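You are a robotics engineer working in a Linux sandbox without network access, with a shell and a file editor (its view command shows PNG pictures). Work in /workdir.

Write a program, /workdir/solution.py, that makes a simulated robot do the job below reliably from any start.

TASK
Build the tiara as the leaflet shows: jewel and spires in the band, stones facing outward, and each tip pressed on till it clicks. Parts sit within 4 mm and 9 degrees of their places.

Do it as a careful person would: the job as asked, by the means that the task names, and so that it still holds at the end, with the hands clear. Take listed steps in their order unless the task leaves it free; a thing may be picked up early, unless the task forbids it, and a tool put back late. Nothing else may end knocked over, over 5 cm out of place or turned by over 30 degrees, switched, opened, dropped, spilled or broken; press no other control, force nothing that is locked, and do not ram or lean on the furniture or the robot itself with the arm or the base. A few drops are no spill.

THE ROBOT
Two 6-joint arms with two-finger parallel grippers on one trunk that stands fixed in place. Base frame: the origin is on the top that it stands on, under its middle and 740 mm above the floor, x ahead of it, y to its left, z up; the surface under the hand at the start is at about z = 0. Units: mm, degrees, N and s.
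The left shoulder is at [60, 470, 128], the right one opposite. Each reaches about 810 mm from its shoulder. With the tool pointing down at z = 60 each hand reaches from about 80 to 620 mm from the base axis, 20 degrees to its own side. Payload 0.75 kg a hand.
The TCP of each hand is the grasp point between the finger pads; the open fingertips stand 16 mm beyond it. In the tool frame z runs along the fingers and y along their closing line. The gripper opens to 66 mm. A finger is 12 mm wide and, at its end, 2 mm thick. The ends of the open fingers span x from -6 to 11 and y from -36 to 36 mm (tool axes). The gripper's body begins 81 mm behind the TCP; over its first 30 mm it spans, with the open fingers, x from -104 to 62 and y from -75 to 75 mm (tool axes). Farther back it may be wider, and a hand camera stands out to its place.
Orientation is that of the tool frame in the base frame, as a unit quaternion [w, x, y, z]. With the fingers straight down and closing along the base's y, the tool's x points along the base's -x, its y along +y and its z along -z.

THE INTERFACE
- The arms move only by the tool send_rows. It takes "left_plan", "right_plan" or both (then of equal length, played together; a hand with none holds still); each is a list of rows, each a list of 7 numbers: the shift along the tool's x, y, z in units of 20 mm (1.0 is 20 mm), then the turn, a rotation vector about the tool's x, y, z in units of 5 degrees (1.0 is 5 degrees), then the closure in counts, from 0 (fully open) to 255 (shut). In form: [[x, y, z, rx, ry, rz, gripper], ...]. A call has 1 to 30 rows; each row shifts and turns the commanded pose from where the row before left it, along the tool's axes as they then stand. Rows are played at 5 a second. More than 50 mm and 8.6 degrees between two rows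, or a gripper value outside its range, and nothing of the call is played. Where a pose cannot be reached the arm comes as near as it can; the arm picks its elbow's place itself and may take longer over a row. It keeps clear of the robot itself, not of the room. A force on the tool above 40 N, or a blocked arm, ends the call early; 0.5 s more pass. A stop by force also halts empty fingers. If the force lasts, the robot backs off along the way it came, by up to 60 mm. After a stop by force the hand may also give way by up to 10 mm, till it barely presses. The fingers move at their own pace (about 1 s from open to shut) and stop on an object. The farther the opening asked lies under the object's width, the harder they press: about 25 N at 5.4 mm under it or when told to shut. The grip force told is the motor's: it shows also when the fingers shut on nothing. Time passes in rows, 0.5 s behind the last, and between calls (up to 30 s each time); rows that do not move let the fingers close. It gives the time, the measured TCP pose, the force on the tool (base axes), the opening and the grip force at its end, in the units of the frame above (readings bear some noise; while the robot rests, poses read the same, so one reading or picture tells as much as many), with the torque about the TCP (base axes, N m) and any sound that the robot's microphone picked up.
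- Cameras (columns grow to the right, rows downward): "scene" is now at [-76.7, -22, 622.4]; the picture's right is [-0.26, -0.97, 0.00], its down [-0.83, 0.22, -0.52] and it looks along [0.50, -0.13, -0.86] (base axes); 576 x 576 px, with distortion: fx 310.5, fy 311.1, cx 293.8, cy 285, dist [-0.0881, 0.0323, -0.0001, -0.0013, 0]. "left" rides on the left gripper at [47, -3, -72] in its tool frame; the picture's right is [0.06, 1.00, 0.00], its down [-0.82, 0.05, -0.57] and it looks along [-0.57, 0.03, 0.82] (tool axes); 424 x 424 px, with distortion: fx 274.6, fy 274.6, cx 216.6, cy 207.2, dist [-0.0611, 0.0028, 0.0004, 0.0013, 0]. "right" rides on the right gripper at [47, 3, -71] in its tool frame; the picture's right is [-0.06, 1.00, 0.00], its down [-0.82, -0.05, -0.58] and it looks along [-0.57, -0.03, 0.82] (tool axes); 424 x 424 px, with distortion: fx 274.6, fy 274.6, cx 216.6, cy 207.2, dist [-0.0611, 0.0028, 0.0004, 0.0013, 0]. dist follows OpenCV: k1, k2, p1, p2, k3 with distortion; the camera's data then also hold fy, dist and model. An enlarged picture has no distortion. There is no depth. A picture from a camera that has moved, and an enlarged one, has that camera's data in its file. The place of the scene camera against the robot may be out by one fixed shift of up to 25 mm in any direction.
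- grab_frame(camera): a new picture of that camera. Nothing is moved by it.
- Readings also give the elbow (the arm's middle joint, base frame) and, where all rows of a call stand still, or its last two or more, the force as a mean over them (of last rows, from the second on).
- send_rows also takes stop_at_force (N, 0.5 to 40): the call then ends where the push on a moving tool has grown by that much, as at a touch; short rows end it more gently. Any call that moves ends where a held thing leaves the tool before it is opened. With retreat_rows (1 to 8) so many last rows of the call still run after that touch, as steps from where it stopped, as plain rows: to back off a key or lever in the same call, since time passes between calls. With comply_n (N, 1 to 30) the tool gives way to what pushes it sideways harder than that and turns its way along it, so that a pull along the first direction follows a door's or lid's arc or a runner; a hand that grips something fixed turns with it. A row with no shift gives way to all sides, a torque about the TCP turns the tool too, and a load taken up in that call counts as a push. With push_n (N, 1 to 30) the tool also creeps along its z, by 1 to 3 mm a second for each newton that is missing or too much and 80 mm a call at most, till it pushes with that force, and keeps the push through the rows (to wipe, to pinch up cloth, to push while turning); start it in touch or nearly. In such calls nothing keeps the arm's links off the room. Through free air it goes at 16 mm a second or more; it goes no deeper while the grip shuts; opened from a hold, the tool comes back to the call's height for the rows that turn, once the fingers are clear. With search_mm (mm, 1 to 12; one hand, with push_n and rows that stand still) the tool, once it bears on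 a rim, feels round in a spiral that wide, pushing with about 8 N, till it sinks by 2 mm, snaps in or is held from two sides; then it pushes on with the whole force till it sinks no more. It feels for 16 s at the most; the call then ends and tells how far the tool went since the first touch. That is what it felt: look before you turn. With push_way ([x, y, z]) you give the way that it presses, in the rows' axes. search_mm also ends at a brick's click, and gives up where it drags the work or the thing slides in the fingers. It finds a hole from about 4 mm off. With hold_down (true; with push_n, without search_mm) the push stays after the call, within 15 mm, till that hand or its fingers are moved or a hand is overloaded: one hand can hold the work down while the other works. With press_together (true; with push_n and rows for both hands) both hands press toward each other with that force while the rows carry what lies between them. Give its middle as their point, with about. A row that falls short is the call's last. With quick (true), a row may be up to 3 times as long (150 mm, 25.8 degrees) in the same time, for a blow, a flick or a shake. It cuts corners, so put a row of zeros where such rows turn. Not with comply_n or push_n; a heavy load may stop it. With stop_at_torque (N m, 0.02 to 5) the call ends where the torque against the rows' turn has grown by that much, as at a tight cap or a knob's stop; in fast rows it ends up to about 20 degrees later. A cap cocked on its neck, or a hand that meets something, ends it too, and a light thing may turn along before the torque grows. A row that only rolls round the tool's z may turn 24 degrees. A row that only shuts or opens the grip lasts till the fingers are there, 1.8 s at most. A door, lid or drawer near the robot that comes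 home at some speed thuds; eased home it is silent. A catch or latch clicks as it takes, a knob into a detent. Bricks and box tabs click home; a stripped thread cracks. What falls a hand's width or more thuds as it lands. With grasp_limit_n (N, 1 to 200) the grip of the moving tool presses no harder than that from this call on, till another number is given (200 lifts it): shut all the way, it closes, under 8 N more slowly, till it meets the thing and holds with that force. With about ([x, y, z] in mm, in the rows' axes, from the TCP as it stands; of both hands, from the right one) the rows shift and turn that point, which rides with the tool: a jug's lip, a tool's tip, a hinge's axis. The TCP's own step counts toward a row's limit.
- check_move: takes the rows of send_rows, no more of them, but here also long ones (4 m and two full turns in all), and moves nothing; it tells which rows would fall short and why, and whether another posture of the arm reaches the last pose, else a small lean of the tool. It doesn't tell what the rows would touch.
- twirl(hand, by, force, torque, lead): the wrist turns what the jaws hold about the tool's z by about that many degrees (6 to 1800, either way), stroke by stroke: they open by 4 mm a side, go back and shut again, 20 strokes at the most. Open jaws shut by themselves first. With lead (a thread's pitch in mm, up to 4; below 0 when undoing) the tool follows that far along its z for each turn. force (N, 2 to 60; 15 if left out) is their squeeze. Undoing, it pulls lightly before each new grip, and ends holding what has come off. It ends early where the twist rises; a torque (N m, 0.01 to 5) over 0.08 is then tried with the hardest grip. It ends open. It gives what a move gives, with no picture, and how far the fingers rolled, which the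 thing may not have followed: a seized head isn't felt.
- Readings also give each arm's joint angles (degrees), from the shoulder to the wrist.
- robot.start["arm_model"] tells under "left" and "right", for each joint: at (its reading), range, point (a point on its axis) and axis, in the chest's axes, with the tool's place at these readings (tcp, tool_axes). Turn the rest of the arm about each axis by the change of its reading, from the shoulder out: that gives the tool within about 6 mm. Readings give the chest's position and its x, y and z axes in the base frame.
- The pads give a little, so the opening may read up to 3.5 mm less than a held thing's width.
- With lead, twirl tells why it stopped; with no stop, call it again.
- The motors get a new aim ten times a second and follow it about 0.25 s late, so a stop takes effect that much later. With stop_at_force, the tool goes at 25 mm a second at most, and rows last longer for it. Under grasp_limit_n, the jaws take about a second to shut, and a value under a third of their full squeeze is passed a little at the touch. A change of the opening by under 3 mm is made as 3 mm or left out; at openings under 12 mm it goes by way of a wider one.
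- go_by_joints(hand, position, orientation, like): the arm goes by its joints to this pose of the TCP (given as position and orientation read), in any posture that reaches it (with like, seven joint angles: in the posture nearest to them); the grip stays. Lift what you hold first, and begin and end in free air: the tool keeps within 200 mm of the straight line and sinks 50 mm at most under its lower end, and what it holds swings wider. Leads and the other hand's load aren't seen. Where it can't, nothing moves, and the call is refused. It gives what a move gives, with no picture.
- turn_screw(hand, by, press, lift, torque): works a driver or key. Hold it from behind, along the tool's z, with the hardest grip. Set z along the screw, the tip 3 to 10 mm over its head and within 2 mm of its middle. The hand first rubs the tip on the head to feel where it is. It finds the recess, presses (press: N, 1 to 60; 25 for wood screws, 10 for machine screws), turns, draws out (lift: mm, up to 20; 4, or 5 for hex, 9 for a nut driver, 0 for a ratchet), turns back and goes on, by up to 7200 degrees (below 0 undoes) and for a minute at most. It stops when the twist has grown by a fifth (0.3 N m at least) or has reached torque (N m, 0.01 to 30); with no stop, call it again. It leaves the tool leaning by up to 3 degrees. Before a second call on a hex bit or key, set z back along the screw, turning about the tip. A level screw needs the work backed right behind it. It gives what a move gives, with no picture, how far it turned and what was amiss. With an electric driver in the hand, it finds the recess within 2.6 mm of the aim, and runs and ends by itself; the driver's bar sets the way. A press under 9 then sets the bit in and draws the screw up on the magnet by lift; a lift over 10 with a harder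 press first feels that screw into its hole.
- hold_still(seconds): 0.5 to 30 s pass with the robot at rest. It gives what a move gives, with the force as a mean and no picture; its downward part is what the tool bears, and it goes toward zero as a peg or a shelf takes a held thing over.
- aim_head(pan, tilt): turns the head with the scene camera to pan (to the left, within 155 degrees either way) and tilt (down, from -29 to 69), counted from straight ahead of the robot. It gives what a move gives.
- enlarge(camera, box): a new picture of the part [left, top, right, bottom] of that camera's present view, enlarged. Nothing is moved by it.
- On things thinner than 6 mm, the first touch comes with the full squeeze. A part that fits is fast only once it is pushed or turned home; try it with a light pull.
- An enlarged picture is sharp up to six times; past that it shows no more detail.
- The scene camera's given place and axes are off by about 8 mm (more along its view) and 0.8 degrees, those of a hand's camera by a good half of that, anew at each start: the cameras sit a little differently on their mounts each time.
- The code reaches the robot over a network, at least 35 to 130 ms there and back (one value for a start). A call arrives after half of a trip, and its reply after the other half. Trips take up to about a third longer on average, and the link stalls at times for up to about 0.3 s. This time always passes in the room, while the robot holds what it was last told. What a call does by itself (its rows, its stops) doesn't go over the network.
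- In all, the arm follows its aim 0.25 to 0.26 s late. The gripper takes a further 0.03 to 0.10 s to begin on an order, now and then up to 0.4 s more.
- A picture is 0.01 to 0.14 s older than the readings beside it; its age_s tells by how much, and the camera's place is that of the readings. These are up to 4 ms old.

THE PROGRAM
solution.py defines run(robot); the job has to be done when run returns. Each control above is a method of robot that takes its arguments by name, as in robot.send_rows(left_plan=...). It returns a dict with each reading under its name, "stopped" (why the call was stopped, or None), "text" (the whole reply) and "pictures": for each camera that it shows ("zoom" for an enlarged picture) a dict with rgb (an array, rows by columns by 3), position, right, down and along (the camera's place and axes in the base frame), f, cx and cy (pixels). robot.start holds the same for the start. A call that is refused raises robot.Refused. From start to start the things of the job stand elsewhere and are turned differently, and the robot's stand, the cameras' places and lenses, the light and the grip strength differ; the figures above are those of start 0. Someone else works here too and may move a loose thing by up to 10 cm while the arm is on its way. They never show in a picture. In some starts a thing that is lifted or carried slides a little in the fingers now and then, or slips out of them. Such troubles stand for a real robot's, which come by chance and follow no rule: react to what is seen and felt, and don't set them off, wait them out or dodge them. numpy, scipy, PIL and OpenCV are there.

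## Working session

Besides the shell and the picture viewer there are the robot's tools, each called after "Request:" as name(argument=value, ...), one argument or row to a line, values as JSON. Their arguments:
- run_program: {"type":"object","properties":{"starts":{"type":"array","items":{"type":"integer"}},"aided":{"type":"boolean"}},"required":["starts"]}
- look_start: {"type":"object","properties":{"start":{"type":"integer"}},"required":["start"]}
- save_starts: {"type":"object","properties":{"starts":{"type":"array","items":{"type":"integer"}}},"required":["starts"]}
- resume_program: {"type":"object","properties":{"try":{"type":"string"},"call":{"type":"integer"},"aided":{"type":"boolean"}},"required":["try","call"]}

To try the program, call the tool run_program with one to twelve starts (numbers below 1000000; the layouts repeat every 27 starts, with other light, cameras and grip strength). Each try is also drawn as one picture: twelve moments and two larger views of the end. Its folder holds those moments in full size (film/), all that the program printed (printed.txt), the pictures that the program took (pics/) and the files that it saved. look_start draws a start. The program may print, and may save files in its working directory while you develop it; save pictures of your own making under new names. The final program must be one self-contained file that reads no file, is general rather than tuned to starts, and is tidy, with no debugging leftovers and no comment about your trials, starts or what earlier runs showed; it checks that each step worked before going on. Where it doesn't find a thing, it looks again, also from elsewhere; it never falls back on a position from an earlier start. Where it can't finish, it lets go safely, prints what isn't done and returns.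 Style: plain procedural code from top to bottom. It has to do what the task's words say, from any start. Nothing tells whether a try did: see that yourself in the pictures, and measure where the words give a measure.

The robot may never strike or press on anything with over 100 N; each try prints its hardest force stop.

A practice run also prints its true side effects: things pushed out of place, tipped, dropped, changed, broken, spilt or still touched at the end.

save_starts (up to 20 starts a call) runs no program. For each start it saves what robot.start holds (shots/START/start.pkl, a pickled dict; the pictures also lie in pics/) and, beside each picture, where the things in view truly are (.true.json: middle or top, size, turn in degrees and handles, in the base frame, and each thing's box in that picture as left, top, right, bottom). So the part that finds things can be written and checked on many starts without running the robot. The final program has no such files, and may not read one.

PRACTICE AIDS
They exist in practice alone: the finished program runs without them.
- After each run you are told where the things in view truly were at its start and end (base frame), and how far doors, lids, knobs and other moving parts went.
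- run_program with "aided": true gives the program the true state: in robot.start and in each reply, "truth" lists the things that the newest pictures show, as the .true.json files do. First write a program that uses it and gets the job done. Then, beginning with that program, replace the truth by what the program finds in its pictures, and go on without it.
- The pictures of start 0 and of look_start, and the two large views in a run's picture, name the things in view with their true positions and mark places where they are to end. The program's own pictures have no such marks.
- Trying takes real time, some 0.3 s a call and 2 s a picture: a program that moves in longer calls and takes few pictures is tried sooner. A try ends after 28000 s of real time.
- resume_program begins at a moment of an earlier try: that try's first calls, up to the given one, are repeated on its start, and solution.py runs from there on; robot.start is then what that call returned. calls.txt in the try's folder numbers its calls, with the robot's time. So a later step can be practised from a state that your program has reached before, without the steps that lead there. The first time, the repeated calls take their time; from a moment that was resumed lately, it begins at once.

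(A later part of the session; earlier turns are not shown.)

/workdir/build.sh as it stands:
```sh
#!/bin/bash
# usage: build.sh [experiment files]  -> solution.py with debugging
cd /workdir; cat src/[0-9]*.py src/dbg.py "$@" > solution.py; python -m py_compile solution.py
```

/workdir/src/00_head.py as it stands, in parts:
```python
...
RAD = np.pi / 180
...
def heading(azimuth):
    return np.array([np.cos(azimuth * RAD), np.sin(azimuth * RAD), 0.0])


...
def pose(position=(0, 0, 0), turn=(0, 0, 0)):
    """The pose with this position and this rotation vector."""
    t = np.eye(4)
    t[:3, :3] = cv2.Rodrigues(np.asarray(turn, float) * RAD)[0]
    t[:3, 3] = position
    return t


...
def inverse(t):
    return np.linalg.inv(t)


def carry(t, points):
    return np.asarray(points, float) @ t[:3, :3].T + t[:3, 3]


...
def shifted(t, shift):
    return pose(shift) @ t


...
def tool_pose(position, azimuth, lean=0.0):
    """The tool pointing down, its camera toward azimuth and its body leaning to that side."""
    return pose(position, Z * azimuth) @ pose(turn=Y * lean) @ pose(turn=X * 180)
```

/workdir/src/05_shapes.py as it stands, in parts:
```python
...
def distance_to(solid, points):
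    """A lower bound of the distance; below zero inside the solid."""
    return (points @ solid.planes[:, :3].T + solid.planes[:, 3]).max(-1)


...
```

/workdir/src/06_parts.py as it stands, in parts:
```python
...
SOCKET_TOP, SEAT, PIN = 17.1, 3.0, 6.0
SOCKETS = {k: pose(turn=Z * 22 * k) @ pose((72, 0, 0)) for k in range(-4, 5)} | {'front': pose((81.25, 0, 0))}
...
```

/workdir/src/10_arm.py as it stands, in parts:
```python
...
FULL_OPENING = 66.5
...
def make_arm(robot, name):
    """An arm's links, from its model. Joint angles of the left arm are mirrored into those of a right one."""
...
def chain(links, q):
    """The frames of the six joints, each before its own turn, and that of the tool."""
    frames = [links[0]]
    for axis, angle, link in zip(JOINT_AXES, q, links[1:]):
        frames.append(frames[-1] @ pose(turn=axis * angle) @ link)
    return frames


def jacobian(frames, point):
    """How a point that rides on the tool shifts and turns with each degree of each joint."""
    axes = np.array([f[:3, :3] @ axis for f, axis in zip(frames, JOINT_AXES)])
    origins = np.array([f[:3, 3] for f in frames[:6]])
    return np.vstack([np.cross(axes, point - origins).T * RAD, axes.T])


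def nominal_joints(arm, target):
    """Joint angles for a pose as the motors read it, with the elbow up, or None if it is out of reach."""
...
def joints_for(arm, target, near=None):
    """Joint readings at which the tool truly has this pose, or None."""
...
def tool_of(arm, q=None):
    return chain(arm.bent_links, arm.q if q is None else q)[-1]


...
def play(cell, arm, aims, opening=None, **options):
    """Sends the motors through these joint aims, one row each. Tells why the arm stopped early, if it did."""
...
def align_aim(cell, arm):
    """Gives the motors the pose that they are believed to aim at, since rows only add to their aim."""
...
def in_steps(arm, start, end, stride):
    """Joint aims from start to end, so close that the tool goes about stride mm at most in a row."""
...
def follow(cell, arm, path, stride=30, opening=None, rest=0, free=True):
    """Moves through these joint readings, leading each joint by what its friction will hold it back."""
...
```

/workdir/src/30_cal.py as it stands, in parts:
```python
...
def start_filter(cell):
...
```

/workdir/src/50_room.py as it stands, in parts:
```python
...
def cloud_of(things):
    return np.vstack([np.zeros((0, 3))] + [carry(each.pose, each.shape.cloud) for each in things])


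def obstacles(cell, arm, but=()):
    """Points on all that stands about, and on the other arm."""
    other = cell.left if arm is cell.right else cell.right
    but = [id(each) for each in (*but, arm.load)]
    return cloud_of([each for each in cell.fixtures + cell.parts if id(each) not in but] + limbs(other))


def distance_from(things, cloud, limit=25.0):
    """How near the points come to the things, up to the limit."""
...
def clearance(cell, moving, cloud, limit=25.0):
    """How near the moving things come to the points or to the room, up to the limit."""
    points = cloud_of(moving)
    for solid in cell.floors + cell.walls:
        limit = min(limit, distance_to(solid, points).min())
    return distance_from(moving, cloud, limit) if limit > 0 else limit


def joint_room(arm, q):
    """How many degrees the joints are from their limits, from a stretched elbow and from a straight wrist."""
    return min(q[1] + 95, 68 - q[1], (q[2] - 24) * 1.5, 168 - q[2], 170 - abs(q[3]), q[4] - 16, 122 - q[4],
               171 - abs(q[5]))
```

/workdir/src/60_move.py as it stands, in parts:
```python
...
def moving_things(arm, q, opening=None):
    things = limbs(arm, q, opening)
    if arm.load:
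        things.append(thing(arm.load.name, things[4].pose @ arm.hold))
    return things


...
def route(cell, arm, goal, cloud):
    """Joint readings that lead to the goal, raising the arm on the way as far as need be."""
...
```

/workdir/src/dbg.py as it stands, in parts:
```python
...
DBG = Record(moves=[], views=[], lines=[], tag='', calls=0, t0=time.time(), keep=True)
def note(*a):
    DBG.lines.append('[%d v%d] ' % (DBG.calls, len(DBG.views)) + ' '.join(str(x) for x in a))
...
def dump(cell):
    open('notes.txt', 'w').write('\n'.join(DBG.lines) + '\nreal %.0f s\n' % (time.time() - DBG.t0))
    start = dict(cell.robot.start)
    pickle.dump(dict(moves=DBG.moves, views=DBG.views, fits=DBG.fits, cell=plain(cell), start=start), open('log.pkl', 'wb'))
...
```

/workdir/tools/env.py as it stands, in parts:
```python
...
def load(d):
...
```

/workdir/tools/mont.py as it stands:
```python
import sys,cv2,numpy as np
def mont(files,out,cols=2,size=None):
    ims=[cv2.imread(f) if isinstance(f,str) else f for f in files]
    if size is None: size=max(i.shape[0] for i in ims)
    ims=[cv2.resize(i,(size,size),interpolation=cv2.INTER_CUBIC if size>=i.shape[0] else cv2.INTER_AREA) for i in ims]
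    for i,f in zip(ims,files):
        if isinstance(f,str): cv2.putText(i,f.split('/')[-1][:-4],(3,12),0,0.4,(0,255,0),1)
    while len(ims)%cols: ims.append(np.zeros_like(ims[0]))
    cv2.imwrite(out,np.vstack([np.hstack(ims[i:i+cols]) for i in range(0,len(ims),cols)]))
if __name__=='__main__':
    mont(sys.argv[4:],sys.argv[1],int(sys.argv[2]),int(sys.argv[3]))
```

View /workdir/runs/012_start17/film.png

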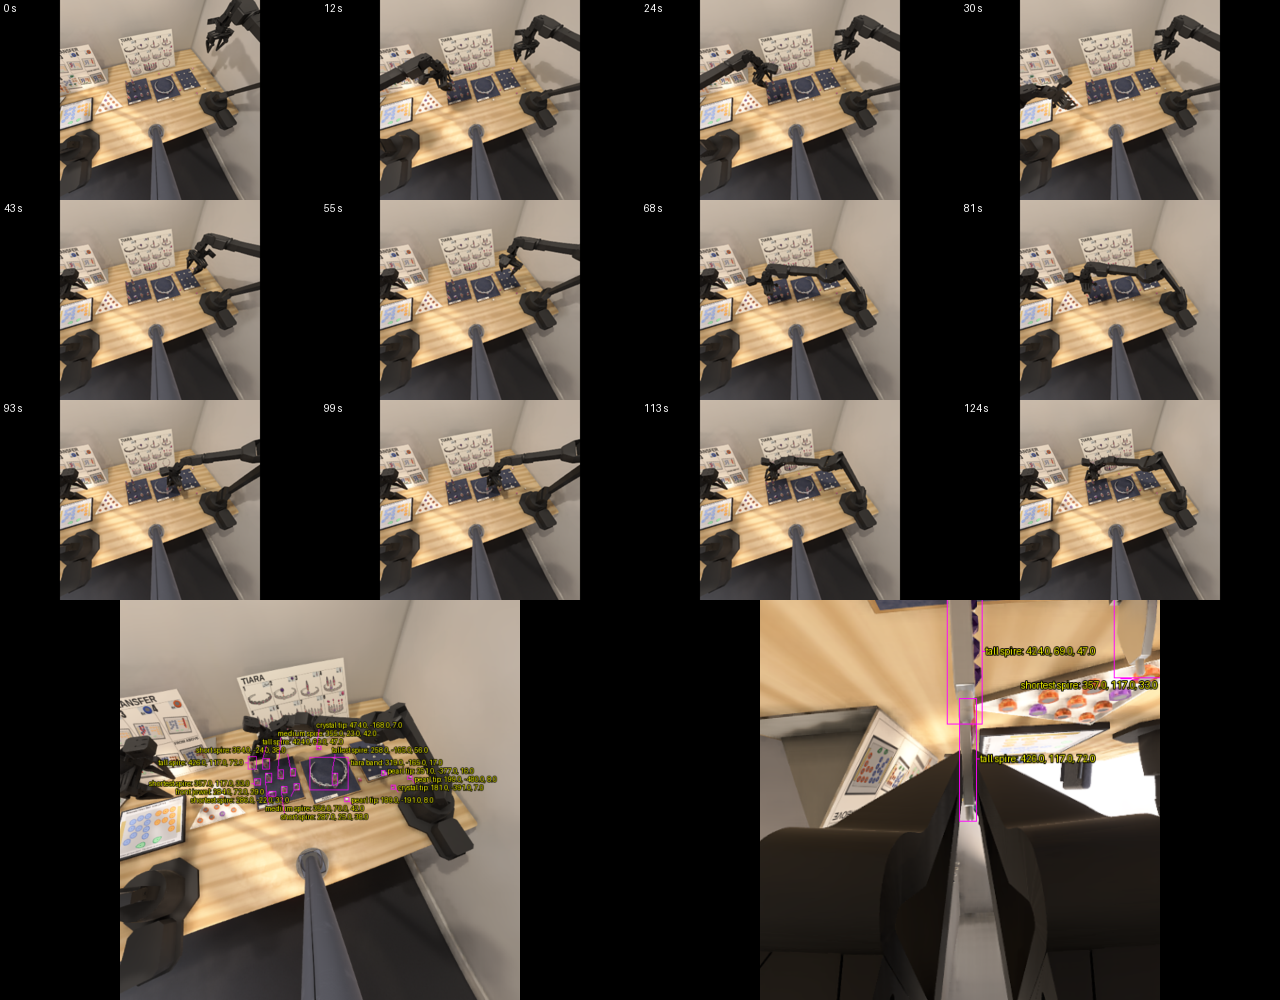

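```bash
cd /workdir; export OMP_NUM_THREADS=1; python - <<'E'
exec(open('tools/env.py').read())
cell,V,M=load('runs/012_start17')
last={}
for m in M:
    a=getattr(cell,m['arm']); p=last.get(m['arm'])
    F=chain(a.links,m['q']); sh=F[1][:3,3]; r=lambda T:np.hypot(*(T[:2,3]-sh[:2]))*np.sign((T[:2,3]-sh[:2])@heading(m['q'][0])[:2])
    if p is not None: print(m['call'],m['arm'][0],'q',m['q'].round(0),'mv',(m['q']-p['q']).round(1),'dq',m['q']-m['aim'],'r %.0f %.0f %.0f'%(r(F[2]),r(F[4]),r(F[6])))
    last[m['arm']]=m
E
```

```text
2 l q [-16. -19. 108.  -0.  92. -16.] mv [-0.1 -0.1  0.2 -0.4  0.2 -0.1] dq [-0.03  0.41 -0.01  0.01  0.09  0.09] r -41 259 258
4 r q [ 14. -19. 108.   0.  91.  14.] mv [ 0.  -0.   0.7  0.2  0.1  0. ] dq [ 0.01  0.51  0.16 -0.09 -0.15  0.05] r -43 257 256
10 l q [ -58.   15.   80.   -6.   79. -146.] mv [ -41.6   33.8  -27.9   -5.6  -13.  -130.5] dq [0.09 0.61 0.87 0.04 0.07 0.58] r 134 433 457
12 l q [-63.  24.  65.  12.  89.  26.] mv [ -5.1   9.6 -14.3  17.2  10.4 172.5] dq [ 0.13  0.38  1.01 -0.11 -0.08 -0.54] r 178 478 483
13 l q [-64.  28.  60.  18.  94.  96.] mv [-1.9  3.7 -5.7  6.8  4.5 69.5] dq [ 0.05  0.79  0.63 -0.2   0.23 -0.15] r 194 494 492
15 l q [-51.  22.  73. -11.  85.  70.] mv [ 13.8  -6.   12.9 -29.4  -8.2 -25.8] dq [0.02 1.33 0.42 0.4  0.12 0.25] r 168 467 468
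17 l q [-56.  16.  88. -18.  60.  40.] mv [ -4.9  -6.5  15.2  -6.8 -25.1 -29.7] dq [0.11 1.6  0.08 0.29 0.27 0.22] r 138 430 491
21 l q [-55. -16. 123.  -4.  56.   5.] mv [  0.5 -31.7  35.4  13.7  -4.2 -34.7] dq [ 0.31  0.75  0.35 -0.4   0.21  0.74] r -26 261 319
23 l q [-12. -14. 115. -22.  78.  82.] mv [ 43.1   2.5  -7.8 -17.6  22.3  77. ] dq [-0.17  0.53  0.94  0.43  0.01 -0.43] r -12 281 292
25 r q [ 54. -15. 115.  -0.  81.  54.] mv [ 40.    4.6   7.3  -0.1 -10.9  39.7] dq [ 0.07  0.71  0.24 -0.08 -0.07  0.01] r -19 276 271
27 r q [57. 16. 78. 15. 89. 88.] mv [  2.7  31.1 -37.2  15.4   8.8  34.8] dq [-0.04  0.46  0.88 -0.47  0.02 -0.29] r 142 441 431
29 r q [ 24. -20. 119.  10.  80. 115.] mv [-32.1 -36.7  41.2  -5.6  -9.7  27. ] dq [ 0.26  0.66 -0.07 -0.19  0.21  0.05] r -48 248 254
31 r q [ 44. -12. 113. -12.  77. -48.] mv [  19.4    8.3   -6.   -21.6   -3.1 -162.9] dq [-0.2   0.27  0.88  0.17  0.28  0.62] r -4 290 300
32 r q [  50.   -9.  111.  -19.   76. -102.] mv [  6.6   2.8  -2.3  -7.3  -0.9 -54.4] dq [0.05 0.8  0.42 0.08 0.35 0.35] r 11 304 321
36 r q [ 29. -13. 117.  10.  79. -91.] mv [-21.9  -3.5   5.7  29.5   3.4  10.9] dq [ 0.28  0.64  0.07 -0.16  0.06  0.18] r -8 283 275
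38 r q [ 41.   3. 105.  22.  61. -55.] mv [ 12.3  15.6 -12.1  11.2 -18.4  35.7] dq [ 0.01  0.4   0.72 -0.55  0.37  0.01] r 74 360 409
40 r q [  -8.  -14.  116.   20.   85. -100.] mv [-49.2 -17.   11.   -1.6  24.5 -45.1] dq [ 0.35  0.52  0.16 -0.21 -0.11  0.48] r -16 278 266
46 r q [ 65.  46.  44.  10.  71. -23.] mv [ 73.2  60.  -71.5  -9.5 -14.3  77.2] dq [ 0.22  0.55  1.16 -0.33  0.1  -0.17] r 257 557 623
50 r q [ 65.  46.  44.  10.  70. -23.] mv [-0.  -0.   0.  -0.  -0.5  0. ] dq [ 0.22  0.54  1.17 -0.33 -0.36 -0.17] r 257 557 624
51 r q [ 64.  48.  47.  12.  68. -21.] mv [-0.7  2.1  2.3  1.2 -2.6  2.2] dq [ 0.3   0.22  0.66 -0.45  0.03 -0.35] r 263 562 624
52 r q [ 64.  48.  44.  12.  68. -20.] mv [ 0.3  0.2 -2.7  0.6  0.6  0.8] dq [-0.21  2.53  0.02 -0.23  0.9   0.07] r 263 563 631
53 r q [ 64.  48.  45.  12.  68. -21.] mv [ 0.  -0.4  0.8 -0.4 -0.4 -0.6] dq [ 0.36  2.7  -0.91 -0.36  1.    0.4 ] r 262 562 630
54 r q [ 64.  47.  46.  12.  67. -20.] mv [-0.1 -0.7  1.2  0.2 -1.   0.3] dq [ 0.35  2.23  0.06 -0.46  0.19 -0.08] r 260 560 629
55 r q [ 64.  47.  46.  12.  67. -20.] mv [-0.  -0.  -0.   0.1  0.1  0. ] dq [ 0.33  2.23  0.04 -0.38  0.29 -0.08] r 260 560 629
56 r q [ 64.  47.  40.  12.  73. -19.] mv [ 0.   0.2 -6.2 -0.3  5.7  1.2] dq [ 0.07  1.15  0.   -0.07  0.77  0.09] r 261 560 630
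57 r q [ 47.  -7. 122.  23.  50. -52.] mv [-17.6 -54.4  81.8  11.1 -23.1 -33.1] dq [ 0.37  1.01 -0.01 -0.51  0.27  0.82] r 22 295 359
58 r q [ 47.  -7. 123.  24.  48. -54.] mv [-0.2  0.3  1.5  0.7 -1.6 -1.4] dq [ 0.43  0.02  0.07 -0.46  0.24  0.62] r 23 293 357
62 r q [ 47.  -5. 123.  23.  48. -55.] mv [ 0.2  1.7  0.2 -0.3 -0.3 -0.8] dq [-0.23  0.1   0.22 -0.15  0.47  0.24] r 33 297 356
63 r q [ 47.  -5. 123.  23.  48. -54.] mv [ 0.1 -0.2 -0.2 -0.2 -0.2  0.6] dq [-0.15  1.12  0.98 -0.3   0.4  -0.06] r 31 297 358
64 r q [ 47.  -5. 123.  23.  48. -54.] mv [ 0.   0.3  0.  -0.1 -0.  -0.1] dq [ 0.32  0.15  0.09 -0.62  0.39  0.62] r 33 298 357
65 r q [ 47.  -6. 123.  23.  48. -54.] mv [-0.  -0.5 -0.   0.1  0.  -0.2] dq [ 0.33  0.89  0.33 -0.54  0.42  0.45] r 30 296 357
66 r q [ 47.  -5. 123.  23.  48. -54.] mv [ 0.   0.7  0.  -0.2 -0.2  0.7] dq [ 0.13  0.18  0.32 -0.74  0.23  0.43] r 33 298 358
67 r q [ 47.  -5. 123.  23.  48. -54.] mv [ 0.  -0.4 -0.   0.2  0.4 -0.1] dq [ 0.25  1.09  0.48 -0.54  0.43  1.19] r 31 297 357
68 r q [ 47.  -5. 123.  23.  48. -54.] mv [-0.   0.2 -0.   0.1 -0.3 -0.5] dq [ 0.33  0.05  0.2  -0.48  0.29  0.82] r 33 298 358
69 r q [ 47.  -5. 124.  24.  46. -55.] mv [ 0.   0.5  0.9  0.5 -1.4 -0.7] dq [ 0.17 -0.08  0.17 -0.51  0.2   0.89] r 35 297 358
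70 r q [ 47.  -4. 124.  24.  45. -56.] mv [-0.1  0.5  0.4  0.5 -0.7 -0.9] dq [ 0.22 -0.09  0.08 -0.41  0.43  0.58] r 38 297 357
71 r q [ 47.  -4. 125.  25.  45. -57.] mv [-0.   0.6  0.4  0.6 -0.8 -0.8] dq [-0.21 -0.06 -0.05 -0.3   0.66  0.45] r 41 298 358
72 r q [ 47.  -4. 125.  25.  44. -56.] mv [ 0.2 -0.   0.2 -0.3 -0.5  0.1] dq [-0.03 -0.09  0.17 -0.6   0.21  0.55] r 41 297 357
73 r q [ 47.  -7. 121.  22.  50. -53.] mv [-0.  -3.1 -3.6 -2.4  6.1  3.4] dq [ 0.09  1.11  0.82 -0.3   0.47  0.06] r 25 297 358
74 r q [ 48.  47.  56.  51.  44. -66.] mv [  1.1  54.  -65.8  29.1  -5.8 -12.4] dq [ 0.    0.94  0.59 -0.67  0.53  0.41] r 261 554 682
78 r q [ 48.  47.  56.  51.  44. -66.] mv [-0.  -0.   0.   0.2 -0.4  0. ] dq [-0.01  0.94  0.61 -0.48  0.14  0.41] r 261 554 683
79 r q [ 48.  50.  58.  56.  42. -72.] mv [-0.   2.2  2.3  4.3 -2.  -6.1] dq [ 0.28  0.48 -0.07 -1.1   0.27  1.11] r 267 553 681
80 r q [ 48.  50.  58.  57.  42. -72.] mv [-0.1 -0.   0.6  0.9 -0.  -0.8] dq [ 0.28  2.19  0.33 -0.83  0.02  0.6 ] r 267 552 680
81 r q [ 48.  49.  58.  56.  42. -72.] mv [-0.  -0.2 -0.4 -0.1 -0.2  0.5] dq [-0.07  2.02  1.01 -0.6  -0.19  0.14] r 267 553 682
82 r q [ 48.  49.  58.  57.  42. -72.] mv [ 0.  -0.   0.   0.1  0.4 -0.1] dq [-0.09  2.17  0.31 -0.43  0.17  0.41] r 267 553 681
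83 r q [ 48.  49.  58.  57.  42. -72.] mv [ 0.  -0.   0.1  0.  -0.   0. ] dq [-0.09  2.13  0.37 -0.42  0.16  0.41] r 266 553 681
84 r q [ 48.  48.  56.  53.  44. -68.] mv [-0.  -1.7 -1.6 -3.2  1.9  4.2] dq [-0.01  2.16  1.19 -0.41  0.02 -0.04] r 262 553 681
```

```bash
cd /workdir; cat > e8.py <<'E'
def run(robot):
    cell = Record(robot=robot, parts=[])
    cell.left, cell.right = cell.arms = [make_arm(robot, 'left'), make_arm(robot, 'right')]
    start_filter(cell)
    try: body(cell)
    finally: dump(cell)
def body(cell):
    rng = np.random.default_rng(1)
    for arm, y in ((cell.left, 400), (cell.right, -410)):
        tool = tool_of(arm)
        poses = (shifted(tool, Z * max(0, 220 - tool[2, 3])), tool_pose((310, y, 240), 180))
        follow(cell, arm, [joints_for(arm, each) for each in poses], 32, FULL_OPENING, rest=2); align_aim(cell, arm)
    for arm in cell.arms:
        home = arm.aim.copy(); sh = arm.links[0][:3, 3] * [1, 1, 0]; sg = -np.sign(sh[1])
        for r, az, turn, lean in [(280, 40, 0, 0), (330, 50, 180, 30), (400, 55, 90, 35), (450, 60, -90, 35), (500, 60, 0, 0), (540, 65, 0, -30), (580, 65, 180, 25), (640, 68, 180, 45), (690, 68, 150, 50), (560, 62, 130, 50), (420, 55, -130, 50), (360, 50, 0, 25)]:
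            p = sh + heading(az * sg) * r + Z * 170
            q = nominal_joints(arm, tool_pose(p, (az + turn) * sg + 1, lean))
            if q is None or joint_room(arm, q) < 0:
                q = nominal_joints(arm, tool_pose(p, (az + turn) * sg + 181, -lean))
            if q is None or joint_room(arm, q) < 0: note('skip', r); continue
            DBG.tag = 'go'; play(cell, arm, in_steps(arm, arm.aim, q, 30) + [q])
            s = np.array([1, 1, -1, 1, -1, 1]) * rng.choice([-1, 1], 6) ** np.array([1, 0, 1, 1, 1, 1])
            for d in (2, 3, -1.5, -2.5):
                DBG.tag = 'm'; play(cell, arm, in_steps(arm, arm.aim, q + s * d * [.6, 1, 1, 1, 1, 1], 8) + [q + s * d * [.6, 1, 1, 1, 1, 1]])
        DBG.tag = 'go'; play(cell, arm, in_steps(arm, arm.aim, home, 30))
E
./build.sh e8.py
```

```text
(no output)
```

Request:
run_program(
  starts=[17,3,10],
)

```text
start 17: the program ran to its end; ended at 244 s after 128 calls; force stops 0; side effects: none; picture: runs/013_start17/film.png
truly, at the start (base frame, mm): tiara band middle [319.0, -165.0, 17.0], turned -90.0 degrees; front jewel middle [286.0, 74.0, 29.0], turned -91.0 degrees; shortest spire middle [287.0, -20.0, 33.0], turned -91.0 degrees; short spire middle [355.0, -21.0, 38.0], turned -91.0 degrees; medium spire middle [357.0, 73.0, 42.0], turned -91.0 degrees; tall spire middle [425.0, 71.0, 47.0], turned -91.0 degrees; tallest spire middle [292.0, 121.0, 53.0], turned -91.0 degrees; tall spire middle [426.0, 118.0, 47.0], turned -91.0 degrees; medium spire middle [356.0, 26.0, 42.0], turned -91.0 degrees; short spire middle [288.0, 27.0, 38.0], turned -91.0 degrees; shortest spire middle [358.0, 120.0, 33.0], turned -91.0 degrees; crystal tip middle [427.0, -273.0, 9.0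], turned 66.0 degrees; pearl tip middle [199.0, -480.0, 8.0], turned 107.0 degrees; crystal tip middle [439.0, -492.0, 7.0], turned -146.0 degrees; pearl tip middle [397.0, -444.0, 16.0], turned 67.0 degrees; crystal tip middle [474.0, -168.0, 7.0], turned 45.0 degrees
truly, at the end (base frame, mm): tiara band middle [319.0, -165.0, 17.0], turned -90.0 degrees; front jewel middle [286.0, 74.0, 29.0], turned -91.0 degrees; shortest spire middle [287.0, -20.0, 33.0], turned -91.0 degrees; short spire middle [355.0, -21.0, 38.0], turned -91.0 degrees; medium spire middle [357.0, 73.0, 42.0], turned -91.0 degrees; tall spire middle [425.0, 71.0, 47.0], turned -91.0 degrees; tallest spire middle [292.0, 121.0, 53.0], turned -91.0 degrees; tall spire middle [426.0, 118.0, 47.0], turned -91.0 degrees; medium spire middle [356.0, 26.0, 42.0], turned -91.0 degrees; short spire middle [288.0, 27.0, 38.0], turned -91.0 degrees; shortest spire middle [358.0, 120.0, 33.0], turned -91.0 degrees; pearl tip middle [199.0, -480.0, 8.0], turned 107.0 degrees; crystal tip middle [439.0, -492.0, 7.0], turned -146.0 degrees; pearl tip middle [397.0, -444.0, 16.0], turned 67.0 degrees; crystal tip middle [474.0, -168.0, 7.0], turned 45.0 degrees; pearl tip middle [189.0, -191.0, 8.0], turned 48.0 degrees

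start 3: the program ran to its end; ended at 257 s after 128 calls; force stops 0; side effects: none; picture: runs/013_start3/film.png
truly, at the start (base frame, mm): tiara band middle [350.0, -187.0, 17.0], turned -174.0 degrees; front jewel middle [278.0, 79.0, 29.0], turned -86.0 degrees; shortest spire middle [288.0, -14.0, 33.0], turned -86.0 degrees; short spire middle [356.0, -9.0, 38.0], turned -86.0 degrees; medium spire middle [349.0, 85.0, 42.0], turned -86.0 degrees; tall spire middle [417.0, 89.0, 47.0], turned -86.0 degrees; tallest spire middle [279.0, 127.0, 53.0], turned -86.0 degrees; tall spire middle [413.0, 136.0, 47.0], turned -86.0 degrees; medium spire middle [352.0, 38.0, 42.0], turned -86.0 degrees; short spire middle [284.0, 33.0, 38.0], turned -86.0 degrees; shortest spire middle [345.0, 131.0, 33.0], turned -86.0 degrees; crystal tip middle [150.0, -213.0, 7.0], turned 36.0 degrees; pearl tip middle [237.0, -206.0, 16.0], turned -32.0 degrees; crystal tip middle [266.0, -338.0, 15.0], turned 103.0 degrees; pearl tip middle [247.0, -504.0, 8.0], turned -150.0 degrees; crystal tip middle [176.0, -322.0, 7.0], turned -94.0 degrees
truly, at the end (base frame, mm): tiara band middle [350.0, -187.0, 17.0], turned -174.0 degrees; front jewel middle [278.0, 79.0, 29.0], turned -86.0 degrees; shortest spire middle [288.0, -14.0, 33.0], turned -86.0 degrees; short spire middle [356.0, -9.0, 38.0], turned -86.0 degrees; medium spire middle [349.0, 85.0, 42.0], turned -86.0 degrees; tall spire middle [417.0, 89.0, 47.0], turned -86.0 degrees; tallest spire middle [279.0, 127.0, 53.0], turned -86.0 degrees; tall spire middle [413.0, 136.0, 47.0], turned -86.0 degrees; medium spire middle [352.0, 38.0, 42.0], turned -86.0 degrees; short spire middle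 [284.0, 33.0, 38.0], turned -86.0 degrees; shortest spire middle [345.0, 131.0, 33.0], turned -86.0 degrees; crystal tip middle [150.0, -213.0, 7.0], turned 36.0 degrees; pearl tip middle [237.0, -206.0, 16.0], turned -32.0 degrees; crystal tip middle [266.0, -338.0, 15.0], turned 103.0 degrees; pearl tip middle [247.0, -504.0, 8.0], turned -150.0 degrees; crystal tip middle [176.0, -322.0, 7.0], turned -94.0 degrees

start 10: the program ran to its end; ended at 252 s after 128 calls; force stops 0; side effects: none; picture: runs/013_start10/film.png
truly, at the start (base frame, mm): tiara band middle [250.0, -120.0, 17.0], turned 166.0 degrees; front jewel middle [153.0, 131.0, 29.0], turned -92.0 degrees; shortest spire middle [153.0, 37.0, 33.0], turned -92.0 degrees; short spire middle [221.0, 34.0, 38.0], turned -92.0 degrees; medium spire middle [225.0, 128.0, 42.0], turned -92.0 degrees; tall spire middle [293.0, 125.0, 47.0], turned -92.0 degrees; tallest spire middle [160.0, 178.0, 53.0], turned -92.0 degrees; tall spire middle [294.0, 172.0, 47.0], turned -92.0 degrees; medium spire middle [223.0, 81.0, 42.0], turned -92.0 degrees; short spire middle [155.0, 84.0, 38.0], turned -92.0 degrees; shortest spire middle [227.0, 175.0, 33.0], turned -92.0 degrees; crystal tip middle [162.0, -352.0, 15.0], turned 36.0 degrees; pearl tip middle [137.0, -317.0, 8.0], turned 140.0 degrees; crystal tip middle [393.0, -123.0, 7.0], turned -75.0 degrees; pearl tip middle [381.0, -435.0, 8.0], turned 135.0 degrees; crystal tip middle [347.0, -379.0, 15.0], turned 35.0 degrees
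truly, at the end (base frame, mm): tiara band middle [250.0, -120.0, 17.0], turned 166.0 degrees; front jewel middle [153.0, 131.0, 29.0], turned -92.0 degrees; shortest spire middle [153.0, 37.0, 33.0], turned -92.0 degrees; short spire middle [221.0, 34.0, 38.0], turned -92.0 degrees; medium spire middle [225.0, 128.0, 42.0], turned -92.0 degrees; tall spire middle [293.0, 125.0, 47.0], turned -92.0 degrees; tallest spire middle [160.0, 178.0, 53.0], turned -92.0 degrees; tall spire middle [294.0, 172.0, 47.0], turned -92.0 degrees; medium spire middle [223.0, 81.0, 42.0], turned -92.0 degrees; short spire middle [155.0, 84.0, 38.0], turned -92.0 degrees; shortest spire middle [227.0, 175.0, 33.0], turned -92.0 degrees; crystal tip middle [162.0, -352.0, 15.0], turned 36.0 degrees; pearl tip middle [137.0, -317.0, 8.0], turned 140.0 degrees; crystal tip middle [393.0, -123.0, 7.0], turned -75.0 degrees; pearl tip middle [381.0, -435.0, 8.0], turned 135.0 degrees; crystal tip middle [347.0, -379.0, 15.0], turned 35.0 degrees
```

```bash
cd /workdir; export OMP_NUM_THREADS=1; cat > t9.py <<'E'
exec(open('tools/env.py').read())
def grav(a,q):
    F=chain(a.links,q); out=[]
    pts=[(carry(F[1]@pose(turn=Y*q[1]),a.links[2][:3,3]*.75),1),( (F[2][:3,3]+F[4][:3,3])/2,2),(carry(F[6],(0,0,-115)),5)]
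    for p,n in pts:
        J=jacobian(F,p); t=-J[2]/RAD/100; t[n+1:]=0; out.append(t)
    return np.array(out)
rows=[]
for n in (17,3,10):
    cell,V,M=load('runs/013_start%d'%n); last={}
    for m in M:
        p=last.get(m['arm']); a=getattr(cell,m['arm'])
        if m['tag']=='m': rows.append((n,m['arm'],m['q']-m['aim'],m['q']-p['q'],np.sign(m['aim']-p['aim']),grav(a,m['q']),m['q']))
        last[m['arm']]=m
for j in range(6):
    print('joint',j)
    for key in [None]+[(n,a) for n in (17,3,10) for a in ('left','right')]:
        R=[r for r in rows if (key is None or r[:2]==key) and r[3][j]*r[4][j]>0.15]
        g=np.array([r[5][:,j]@[.9,.9,1.2] for r in R]); s=np.array([r[4][j] for r in R]); y=np.array([r[2][j] for r in R])
        A=np.column_stack([g*0+1,g,-s,-s*abs(g)]); c=np.linalg.lstsq(A,y,rcond=1e-3)[0]
        print('  ',key,len(R),(c*[1,10,1,10]).round(3),'rms %.3f'%(y-A@c).std(),'g %.1f..%.1f'%(g.min(),g.max()))
E
python t9.py
```

```text
joint 0
   None 287 [0.05 0.   0.27 0.  ] rms 0.120 g 0.0..0.0
   (17, 'left') 48 [0.07 0.   0.24 0.  ] rms 0.077 g 0.0..0.0
   (17, 'right') 48 [0.12 0.   0.23 0.  ] rms 0.110 g 0.0..0.0
   (3, 'left') 48 [0.06 0.   0.33 0.  ] rms 0.101 g 0.0..0.0
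   (3, 'right') 48 [0.05 0.   0.3  0.  ] rms 0.081 g 0.0..0.0
   (10, 'left') 48 [0.04 0.   0.19 0.  ] rms 0.129 g 0.0..0.0
   (10, 'right') 47 [-0.01  0.    0.29  0.  ] rms 0.116 g 0.0..0.0
joint 1
   None 287 [0.06 1.01 0.21 0.5 ] rms 0.218 g 3.5..13.1
   (17, 'left') 48 [0.02 1.19 0.25 0.5 ] rms 0.145 g 3.5..13.0
   (17, 'right') 48 [0.08 0.99 0.22 0.47] rms 0.167 g 3.5..13.1
   (3, 'left') 48 [0.09 1.08 0.18 0.59] rms 0.103 g 3.5..13.0
   (3, 'right') 48 [0.19 0.76 0.19 0.52] rms 0.140 g 3.5..13.1
   (10, 'left') 48 [0.1  1.07 0.19 0.51] rms 0.162 g 3.5..13.0
   (10, 'right') 47 [-0.12  1.    0.2   0.43] rms 0.298 g 3.6..13.1
joint 2
   None 287 [ 0.39  0.18  0.95 -1.09] rms 0.493 g 4.3..5.7
   (17, 'left') 48 [-0.34  1.63  0.04  0.59] rms 0.240 g 4.3..5.7
   (17, 'right') 48 [-0.08  1.54  2.17 -3.58] rms 0.253 g 4.4..5.6
   (3, 'left') 48 [ 0.21  0.75  1.42 -2.  ] rms 0.198 g 4.3..5.7
   (3, 'right') 48 [-0.64  3.03  1.42 -1.91] rms 0.243 g 4.4..5.6
   (10, 'left') 48 [ 0.49  0.1   0.5  -0.12] rms 0.214 g 4.3..5.7
   (10, 'right') 47 [ 2.21 -4.99  0.71 -0.7 ] rms 0.571 g 4.4..5.6
joint 3
   None 288 [-0.05  5.28  0.11  1.15] rms 0.197 g -0.7..0.7
   (17, 'left') 48 [-0.09  6.53  0.1   1.38] rms 0.141 g -0.7..0.7
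   (17, 'right') 48 [-0.1   5.3   0.09  1.87] rms 0.161 g -0.7..0.7
   (3, 'left') 48 [0.   6.45 0.1  0.31] rms 0.172 g -0.7..0.7
   (3, 'right') 48 [-0.04  4.56  0.11  1.16] rms 0.145 g -0.7..0.7
   (10, 'left') 48 [-0.03  7.    0.17 -0.24] rms 0.198 g -0.7..0.7
   (10, 'right') 48 [-0.02  1.98  0.08  2.49] rms 0.245 g -0.7..0.7
joint 4
   None 288 [0.05 3.71 0.1  0.75] rms 0.259 g -0.5..0.8
   (17, 'left') 48 [ 0.08  3.42  0.14 -0.69] rms 0.213 g -0.5..0.8
   (17, 'right') 48 [-0.01  3.67  0.12  0.32] rms 0.229 g -0.5..0.7
   (3, 'left') 48 [0.03 3.13 0.07 1.91] rms 0.163 g -0.5..0.8
   (3, 'right') 48 [-0.12  2.57  0.08  1.7 ] rms 0.199 g -0.5..0.7
   (10, 'left') 48 [ 0.05  4.24  0.14 -2.16] rms 0.182 g -0.5..0.8
   (10, 'right') 48 [0.27 5.04 0.08 3.11] rms 0.296 g -0.5..0.7
joint 5
   None 287 [0.05 0.   0.29 0.  ] rms 0.263 g -0.0..0.0
   (17, 'left') 48 [0.1  0.   0.24 0.  ] rms 0.212 g -0.0..0.0
   (17, 'right') 48 [0.07 0.   0.35 0.  ] rms 0.226 g -0.0..0.0
   (3, 'left') 47 [ 0.11 -0.    0.32  0.  ] rms 0.234 g -0.0..0.0
   (3, 'right') 48 [-0.01  0.    0.3   0.  ] rms 0.198 g -0.0..0.0
   (10, 'left') 48 [ 0.05 -0.    0.21  0.  ] rms 0.295 g -0.0..0.0
   (10, 'right') 48 [ 0.01 -0.    0.34  0.  ] rms 0.332 g -0.0..0.0
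```

```bash
cd /workdir; export OMP_NUM_THREADS=1; cat >> t9.py <<'E'
print()
B=np.array([0,.105,.105,.6,.37,0]); W0=np.array([.27,.21,.15,.11,.10,.29]); W1=np.array([0,.05,.05,.12,.08,0])
for key in [(17,'right'),(10,'right'),(3,'left')]:
    R=[r for r in rows if r[:2]==key]
    for i in range(0,len(R),4):
        res=[]
        for r in R[i:i+4]:
            g=np.array([.9,.9,1.2])@r[5]; res.append(r[2]-(B*g-r[4]*(W0+W1*abs(g))))
        res=np.array(res); s=np.array([r[4] for r in R[i:i+4]])
        print(key[0],R[i][6].round(0),'mean',res.mean(0),'w',-(res*s).mean(0),'sd',(res-res.mean(0)-s*(res*s).mean(0)).std(0)*1.41)
E
python t9.py | tail -37; grep -h TEXT runs/013*/notes.txt | cut -c1-150 | head
```

```text
17 [ 39. -11. 115.   2.  76.  -2.] mean [ 0.11  0.07  0.03 -0.08  0.07  0.1 ] w [ 0.08 -0.1   0.07  0.02 -0.04  0.21] sd [0.05 0.13 0.12 0.07 0.08 0.1 ]
17 [ 49. -20. 131.   3.  42.  -0.] mean [ 0.05  0.15 -0.03 -0.12  0.05  0.05] w [-0.1  -0.02 -0.07 -0.1  -0.25  0.01] sd [0.06 0.17 0.16 0.12 0.22 0.25]
17 [ 70.  15.  91. -35.  88. 112.] mean [ 0.05  0.14 -0.19 -0.01  0.18 -0.11] w [-0.05  0.06  0.17  0.01  0.03  0.01] sd [0.12 0.09 0.18 0.1  0.16 0.22]
17 [  47.   25.   76.   35.   89. -106.] mean [ 0.02 -0.1   0.36  0.07 -0.27 -0.24] w [-0.09  0.02  0.12  0.02 -0.01  0.01] sd [0.03 0.24 0.33 0.15 0.26 0.2 ]
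17 [59. 32. 57.  2. 94.  1.] mean [ 0.06  0.03  0.12 -0.09  0.02 -0.02] w [-0.01  0.03  0.12 -0.01 -0.01 -0.02] sd [0.06 0.16 0.29 0.15 0.33 0.11]
17 [66. 19. 83. -1. 48.  0.] mean [ 0.26 -0.04  0.36 -0.29 -0.14  0.29] w [ 0.07 -0.12 -0.16  0.15  0.12  0.21] sd [0.05 0.09 0.14 0.06 0.13 0.1 ]
17 [64. 31. 66. -2. 65.  1.] mean [ 0.07 -0.04  0.18 -0.15  0.05  0.12] w [-0.04  0.13 -0.23 -0.18  0.17 -0.14] sd [0.1  0.06 0.21 0.09 0.12 0.07]
17 [69. 33. 68.  3. 39. -4.] mean [ 0.1   0.04  0.14 -0.36  0.03  0.32] w [-0.08  0.02  0.03 -0.07 -0.15 -0.01] sd [0.11 0.08 0.21 0.19 0.24 0.11]
17 [ 77.  50.  39. -36.  52.  49.] mean [ 0.09  0.12  0.21 -0.17 -0.15  0.16] w [-0.11 -0.27 -0.53 -0.01  0.21  0.18] sd [0.03 0.23 0.3  0.1  0.22 0.11]
17 [ 75.  28.  81. -50.  59.  82.] mean [ 0.13  0.04  0.16 -0.06  0.11 -0.11] w [ 0.03 -0.02 -0.02  0.03  0.    0.11] sd [0.07 0.11 0.02 0.09 0.08 0.07]
17 [ 34.   5. 111.  58.  59. -97.] mean [ 0.22 -0.03  0.17  0.   -0.1  -0.02] w [-0.09 -0.01  0.06  0.02  0.03  0.06] sd [0.07 0.09 0.18 0.12 0.25 0.16]
17 [ 51.  20.  80.  -2. 108.  -2.] mean [ 0.22 -0.1   0.3  -0.02 -0.    0.31] w [-0.02  0.05  0.17  0.05 -0.03  0.04] sd [0.09 0.21 0.31 0.07 0.3  0.11]
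10 [ 39. -11. 115.   2.  76.  -3.] mean [-0.05  0.12 -0.11 -0.1   0.25 -0.13] w [ 0.1  -0.12  0.11 -0.1  -0.05  0.04] sd [0.01 0.17 0.18 0.07 0.03 0.05]
10 [ 48. -20. 131.   3.  41.  -0.] mean [-0.31  0.54  0.08  0.   -0.08  0.02] w [ 0.19  0.42 -0.03 -0.15 -0.06  0.08] sd [0.31 0.49 0.35 0.12 0.21 0.4 ]
10 [ 70.  15.  90. -35.  89. 112.] mean [ 0.02 -0.21 -0.91 -0.25  0.25  0.17] w [-0.12  0.06  0.1   0.15  0.    0.23] sd [0.07 0.12 0.16 0.11 0.15 0.15]
10 [  47.   25.   75.   35.   89. -106.] mean [-0.03 -0.36 -0.79  0.24  0.22  0.1 ] w [ 0.06 -0.19 -0.13  0.04  0.15  0.01] sd [0.11 0.06 0.1  0.13 0.06 0.16]
10 [59. 32. 56.  2. 95.  1.] mean [ 0.01  0.09 -1.63  0.07  0.74  0.  ] w [ 0.05 -0.04 -0.08 -0.01 -0.16 -0.09] sd [0.06 0.14 0.11 0.09 0.07 0.  ]
10 [66. 19. 81. -2. 48.  0.] mean [ 0.04 -0.29 -0.88 -0.16  0.23  0.03] w [-0.02 -0.09 -0.12 -0.19  0.13 -0.19] sd [0.11 0.05 0.05 0.21 0.04 0.16]
10 [64. 31. 65. -1. 65.  0.] mean [-0.16 -0.25 -1.06  0.08  0.4  -0.11] w [ 0.03  0.19 -0.37 -0.    0.13  0.04] sd [0.06 0.1  0.22 0.13 0.12 0.3 ]
10 [69. 32. 67.  2. 38. -3.] mean [ 0.07 -0.23 -0.98 -0.58  0.26  0.45] w [-0.04  0.    0.13  0.14  0.08  0.01] sd [0.1  0.11 0.22 0.23 0.14 0.42]
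10 [ 77.  51.  36. -36.  54.  48.] mean [ 0.04  0.21 -2.   -0.01  0.76 -0.64] w [ 0.   -0.32 -0.75  0.2   0.33  0.36] sd [0.02 0.36 0.62 0.12 0.42 0.16]
10 [ 75.  28.  80. -50.  59.  82.] mean [ 0.02 -0.2  -0.97 -0.28  0.35 -0.05] w [ 0.1  -0.15  0.23 -0.08  0.13  0.06] sd [0.14 0.09 0.13 0.06 0.19 0.16]
10 [ 34.   4. 111.  58.  58. -97.] mean [ 0.05 -0.54 -0.5   0.35  0.09  0.27] w [ 0.04 -0.14 -0.03 -0.07  0.04 -0.04] sd [0.18 0.06 0.09 0.07 0.31 0.35]
10 [ 51.  20.  79.  -2. 108.  -2.] mean [-0.   -0.48 -0.41  0.24  0.01 -0.04] w [ 0.06 -0.07  0.02 -0.04 -0.07  0.09] sd [0.08 0.02 0.04 0.08 0.06 0.11]
3 [-41. -12. 115.   2.  79.  -2.] mean [ 0.    0.07  0.15  0.03 -0.05  0.1 ] w [ 0.03  0.03  0.07 -0.01  0.   -0.04] sd [0.15 0.1  0.07 0.05 0.13 0.16]
3 [-49. -20. 131.  -1.  42.  -4.] mean [ 0.07  0.12 -0.06 -0.03  0.07  0.22] w [ 0.05 -0.01 -0.02 -0.13 -0.12 -0.07] sd [0.16 0.09 0.06 0.2  0.1  0.52]
3 [ -72.   16.   93.   31.   86. -110.] mean [ 0.08  0.06  0.07  0.14 -0.04  0.06] w [ 0.1   0.09  0.11 -0.01 -0.02 -0.02] sd [0.06 0.1  0.17 0.09 0.23 0.25]
3 [-46.  24.  77. -32.  88. 108.] mean [0.01 0.08 0.01 0.03 0.01 0.06] w [ 0.11 -0.06  0.01 -0.    0.04 -0.06] sd [0.04 0.14 0.15 0.11 0.03 0.05]
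3 [-59.  32.  60.   2.  94.  -3.] mean [ 0.08  0.08  0.13  0.   -0.05  0.05] w [ 0.05 -0.03  0.08 -0.02 -0.14  0.01] sd [0.13 0.17 0.15 0.15 0.18 0.16]
3 [-66.  20.  82.  -1.  52.  -4.] mean [-0.08  0.14  0.12  0.08 -0.07 -0.12] w [ 0.09  0.05 -0.   -0.12 -0.07  0.11] sd [0.06 0.02 0.11 0.08 0.21 0.22]
3 [-64.  31.  63.  -1.  65.   1.] mean [0.03 0.1  0.14 0.06 0.05 0.22] w [ 0.07  0.06  0.26  0.01  0.19 -0.04] sd [0.01 0.18 0.28 0.05 0.18 0.16]
3 [-69.  33.  71.  -0.  38.  -0.] mean [ 0.15  0.13  0.14 -0.22  0.01  0.3 ] w [ 0.02  0.1  -0.19  0.26  0.18  0.36] sd [0.03 0.04 0.03 0.24 0.22 0.22]
3 [-75.  51.  40.  37.  58. -47.] mean [ 0.09  0.18 -0.15 -0.13  0.04  0.16] w [ 0.11  0.13 -0.38 -0.17  0.05  0.13] sd [0.06 0.09 0.28 0.07 0.03 0.05]
3 [-75.  29.  77.  49.  64. -83.] mean [ 0.19  0.06  0.14 -0.03 -0.08  0.17] w [ 0.1   0.11  0.16 -0.06  0.05  0.01] sd [0.04 0.15 0.12 0.24 0.12 0.2 ]
3 [-36.   4. 116. -58.  60.  99.] mean [ 0.07  0.18 -0.12  0.07  0.15 -0.11] w [-0.03  0.05  0.04 -0.08 -0.02  0.06] sd [0.04 0.11 0.11 0.15 0.1  0.3 ]
3 [-51.  20.  83.   2. 104.   1.] mean [ 0.    0.08  0.04 -0.01  0.18  0.11] w [ 0.03  0.04  0.13 -0.08 -0.06 -0.01] sd [0.1  0.02 0.02 0.17 0.04 0.15]
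[75 v0] TEXT the right upper arm leant on something, up to 42 N
[75 v0] TEXT hardest press of base, trunk or arm so far: 42 N
[75 v0] TEXT stops so far: 1
[75 v0] TEXT stopped in row 8 (right hand): the arm was blocked (upper arm on something outside); the commanded pose is now the measured one
[76 v0] TEXT the right upper arm leant on something, up to 46 N
[76 v0] TEXT hardest press of base, trunk or arm so far: 46 N
[76 v0] TEXT stops so far: 2
[76 v0] TEXT stopped in row 5 (right hand): the arm was blocked (upper arm on something outside); the commanded pose is now the measured one
[77 v0] TEXT hardest press of base, trunk or arm so far: 46 N
[77 v0] TEXT stops so far: 2
```

```bash
cd /workdir; export OMP_NUM_THREADS=1
python - <<'E'
exec(open('tools/env.py').read())
cell,V,M=load('runs/012_start17')
arm=cell.right; arm.load=cell.parts[8]
cloud=obstacles(cell,arm)
def rep(q):
    out=[]
    for t in moving_things(arm,q):
        out.append((t.name[:5], round(distance_from([t],cloud),1), [round(distance_to(s,cloud_of([t])).min()) for s in (cell.floors[0],cell.walls[0],cell.walls[1],cell.walls[2])]))
    return out
for r in (0,35,75):
    q=joints_for(arm,shifted(tool_of(arm),Z*r),arm.q); print(r,q,joint_room(arm,q),rep(q))
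band=cell.parts[-1]
seat = band.pose @ SOCKETS[1] @ pose(Z * SEAT); hover = shifted(seat, Z * (SOCKET_TOP - SEAT + 9))
goal=joints_for(arm, shifted(hover, Z * 8) @ inverse(arm.hold)); print(goal,rep(goal))
E
```

```text
0 [ 47.83  47.61  56.44  53.43  44.15 -67.8 ] 20.38558616271115 [('finge', np.float64(17.4), [84, 124, 707, 56]), ('finge', np.float64(17.1), [84, 114, 706, 56]), ('finge', np.float64(17.0), [99, 135, 652, 78]), ('finge', np.float64(16.7), [98, 106, 651, 78]), ('hand', 25.0, [84, 68, 524, 118]), ('forea', 25.0, [184, 153, 293, 200]), ('upper', 25.0, [179, 382, 177, 412]), ('tall ', np.float64(12.9), [35, 99, 734, 34])]
35 [ 47.83  45.76  53.12  49.34  47.41 -62.06] 22.2420153061012 [('finge', 25.0, [119, 140, 707, 91]), ('finge', 25.0, [119, 130, 706, 91]), ('finge', 25.0, [134, 151, 652, 106]), ('finge', 25.0, [133, 122, 651, 105]), ('hand', 25.0, [119, 83, 524, 126]), ('forea', 25.0, [218, 166, 291, 207]), ('upper', 25.0, [182, 390, 175, 417]), ('tall ', 25.0, [70, 114, 734, 42])]
75 [ 47.83  44.68  47.44  44.97  52.04 -55.48] 23.322819806364194 [('finge', 25.0, [159, 158, 707, 131]), ('finge', 25.0, [159, 148, 706, 131]), ('finge', 25.0, [174, 169, 652, 146]), ('finge', 25.0, [173, 139, 651, 145]), ('hand', 25.0, [159, 101, 524, 143]), ('forea', 25.0, [256, 181, 291, 228]), ('upper', 25.0, [184, 395, 173, 420]), ('tall ', 25.0, [110, 132, 734, 82])]
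[  22.64    3.17  129.33   63.17   68.2  -123.08] [('finge', np.float64(20.3), [91, 274, 394, 354]), ('finge', np.float64(20.3), [91, 254, 403, 352]), ('finge', 25.0, [106, 267, 338, 377]), ('finge', 25.0, [106, 233, 353, 367]), ('hand', 25.0, [92, 194, 216, 373]), ('forea', 25.0, [204, 264, 129, 470]), ('upper', 25.0, [235, 487, 111, 580]), ('tall ', np.float64(9.2), [42, 250, 425, 345])]
```

```bash
cd /workdir; export OMP_NUM_THREADS=1; python - <<'E'
exec(open('tools/env.py').read())
cell,V,M=load('runs/012_start17')
arm=cell.right; arm.load=cell.parts[8]
cloud=obstacles(cell,arm)
band=cell.parts[-1]
seat = band.pose @ SOCKETS[1] @ pose(Z * SEAT); hover = shifted(seat, Z * (SOCKET_TOP - SEAT + 9))
goal=joints_for(arm, shifted(hover, Z * 8) @ inverse(arm.hold))
a=joints_for(arm,shifted(tool_of(arm),Z*125),arm.q); b=joints_for(arm,shifted(tool_of(arm,goal),Z*125),goal)
for s,e in ((arm.q,a),(a,b),(b,goal)):
    print([round(float(clearance(cell,moving_things(arm,s+(e-s)*t),cloud)),1) for t in np.linspace(0,1,15)], joint_room(arm,e))
t=time.time();print(route(cell,arm,goal,cloud),time.time()-t)
E
```

```text
[12.9, 22.3, 25.0, 25.0, 25.0, 25.0, 25.0, 25.0, 25.0, 25.0, 25.0, 25.0, 25.0, 25.0, 25.0] 17.637534078345073
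[25.0, 21.3, 18.9, 16.4, 22.1, 25.0, 25.0, 25.0, 25.0, 25.0, 25.0, 25.0, 25.0, 25.0, 25.0] 40.6641204829361
[25.0, 25.0, 25.0, 25.0, 25.0, 25.0, 18.7, 15.5, 13.8, 12.5, 11.6, 11.1, 10.7, 10.2, 9.2] 38.67099191899402
None 4.871234178543091
```

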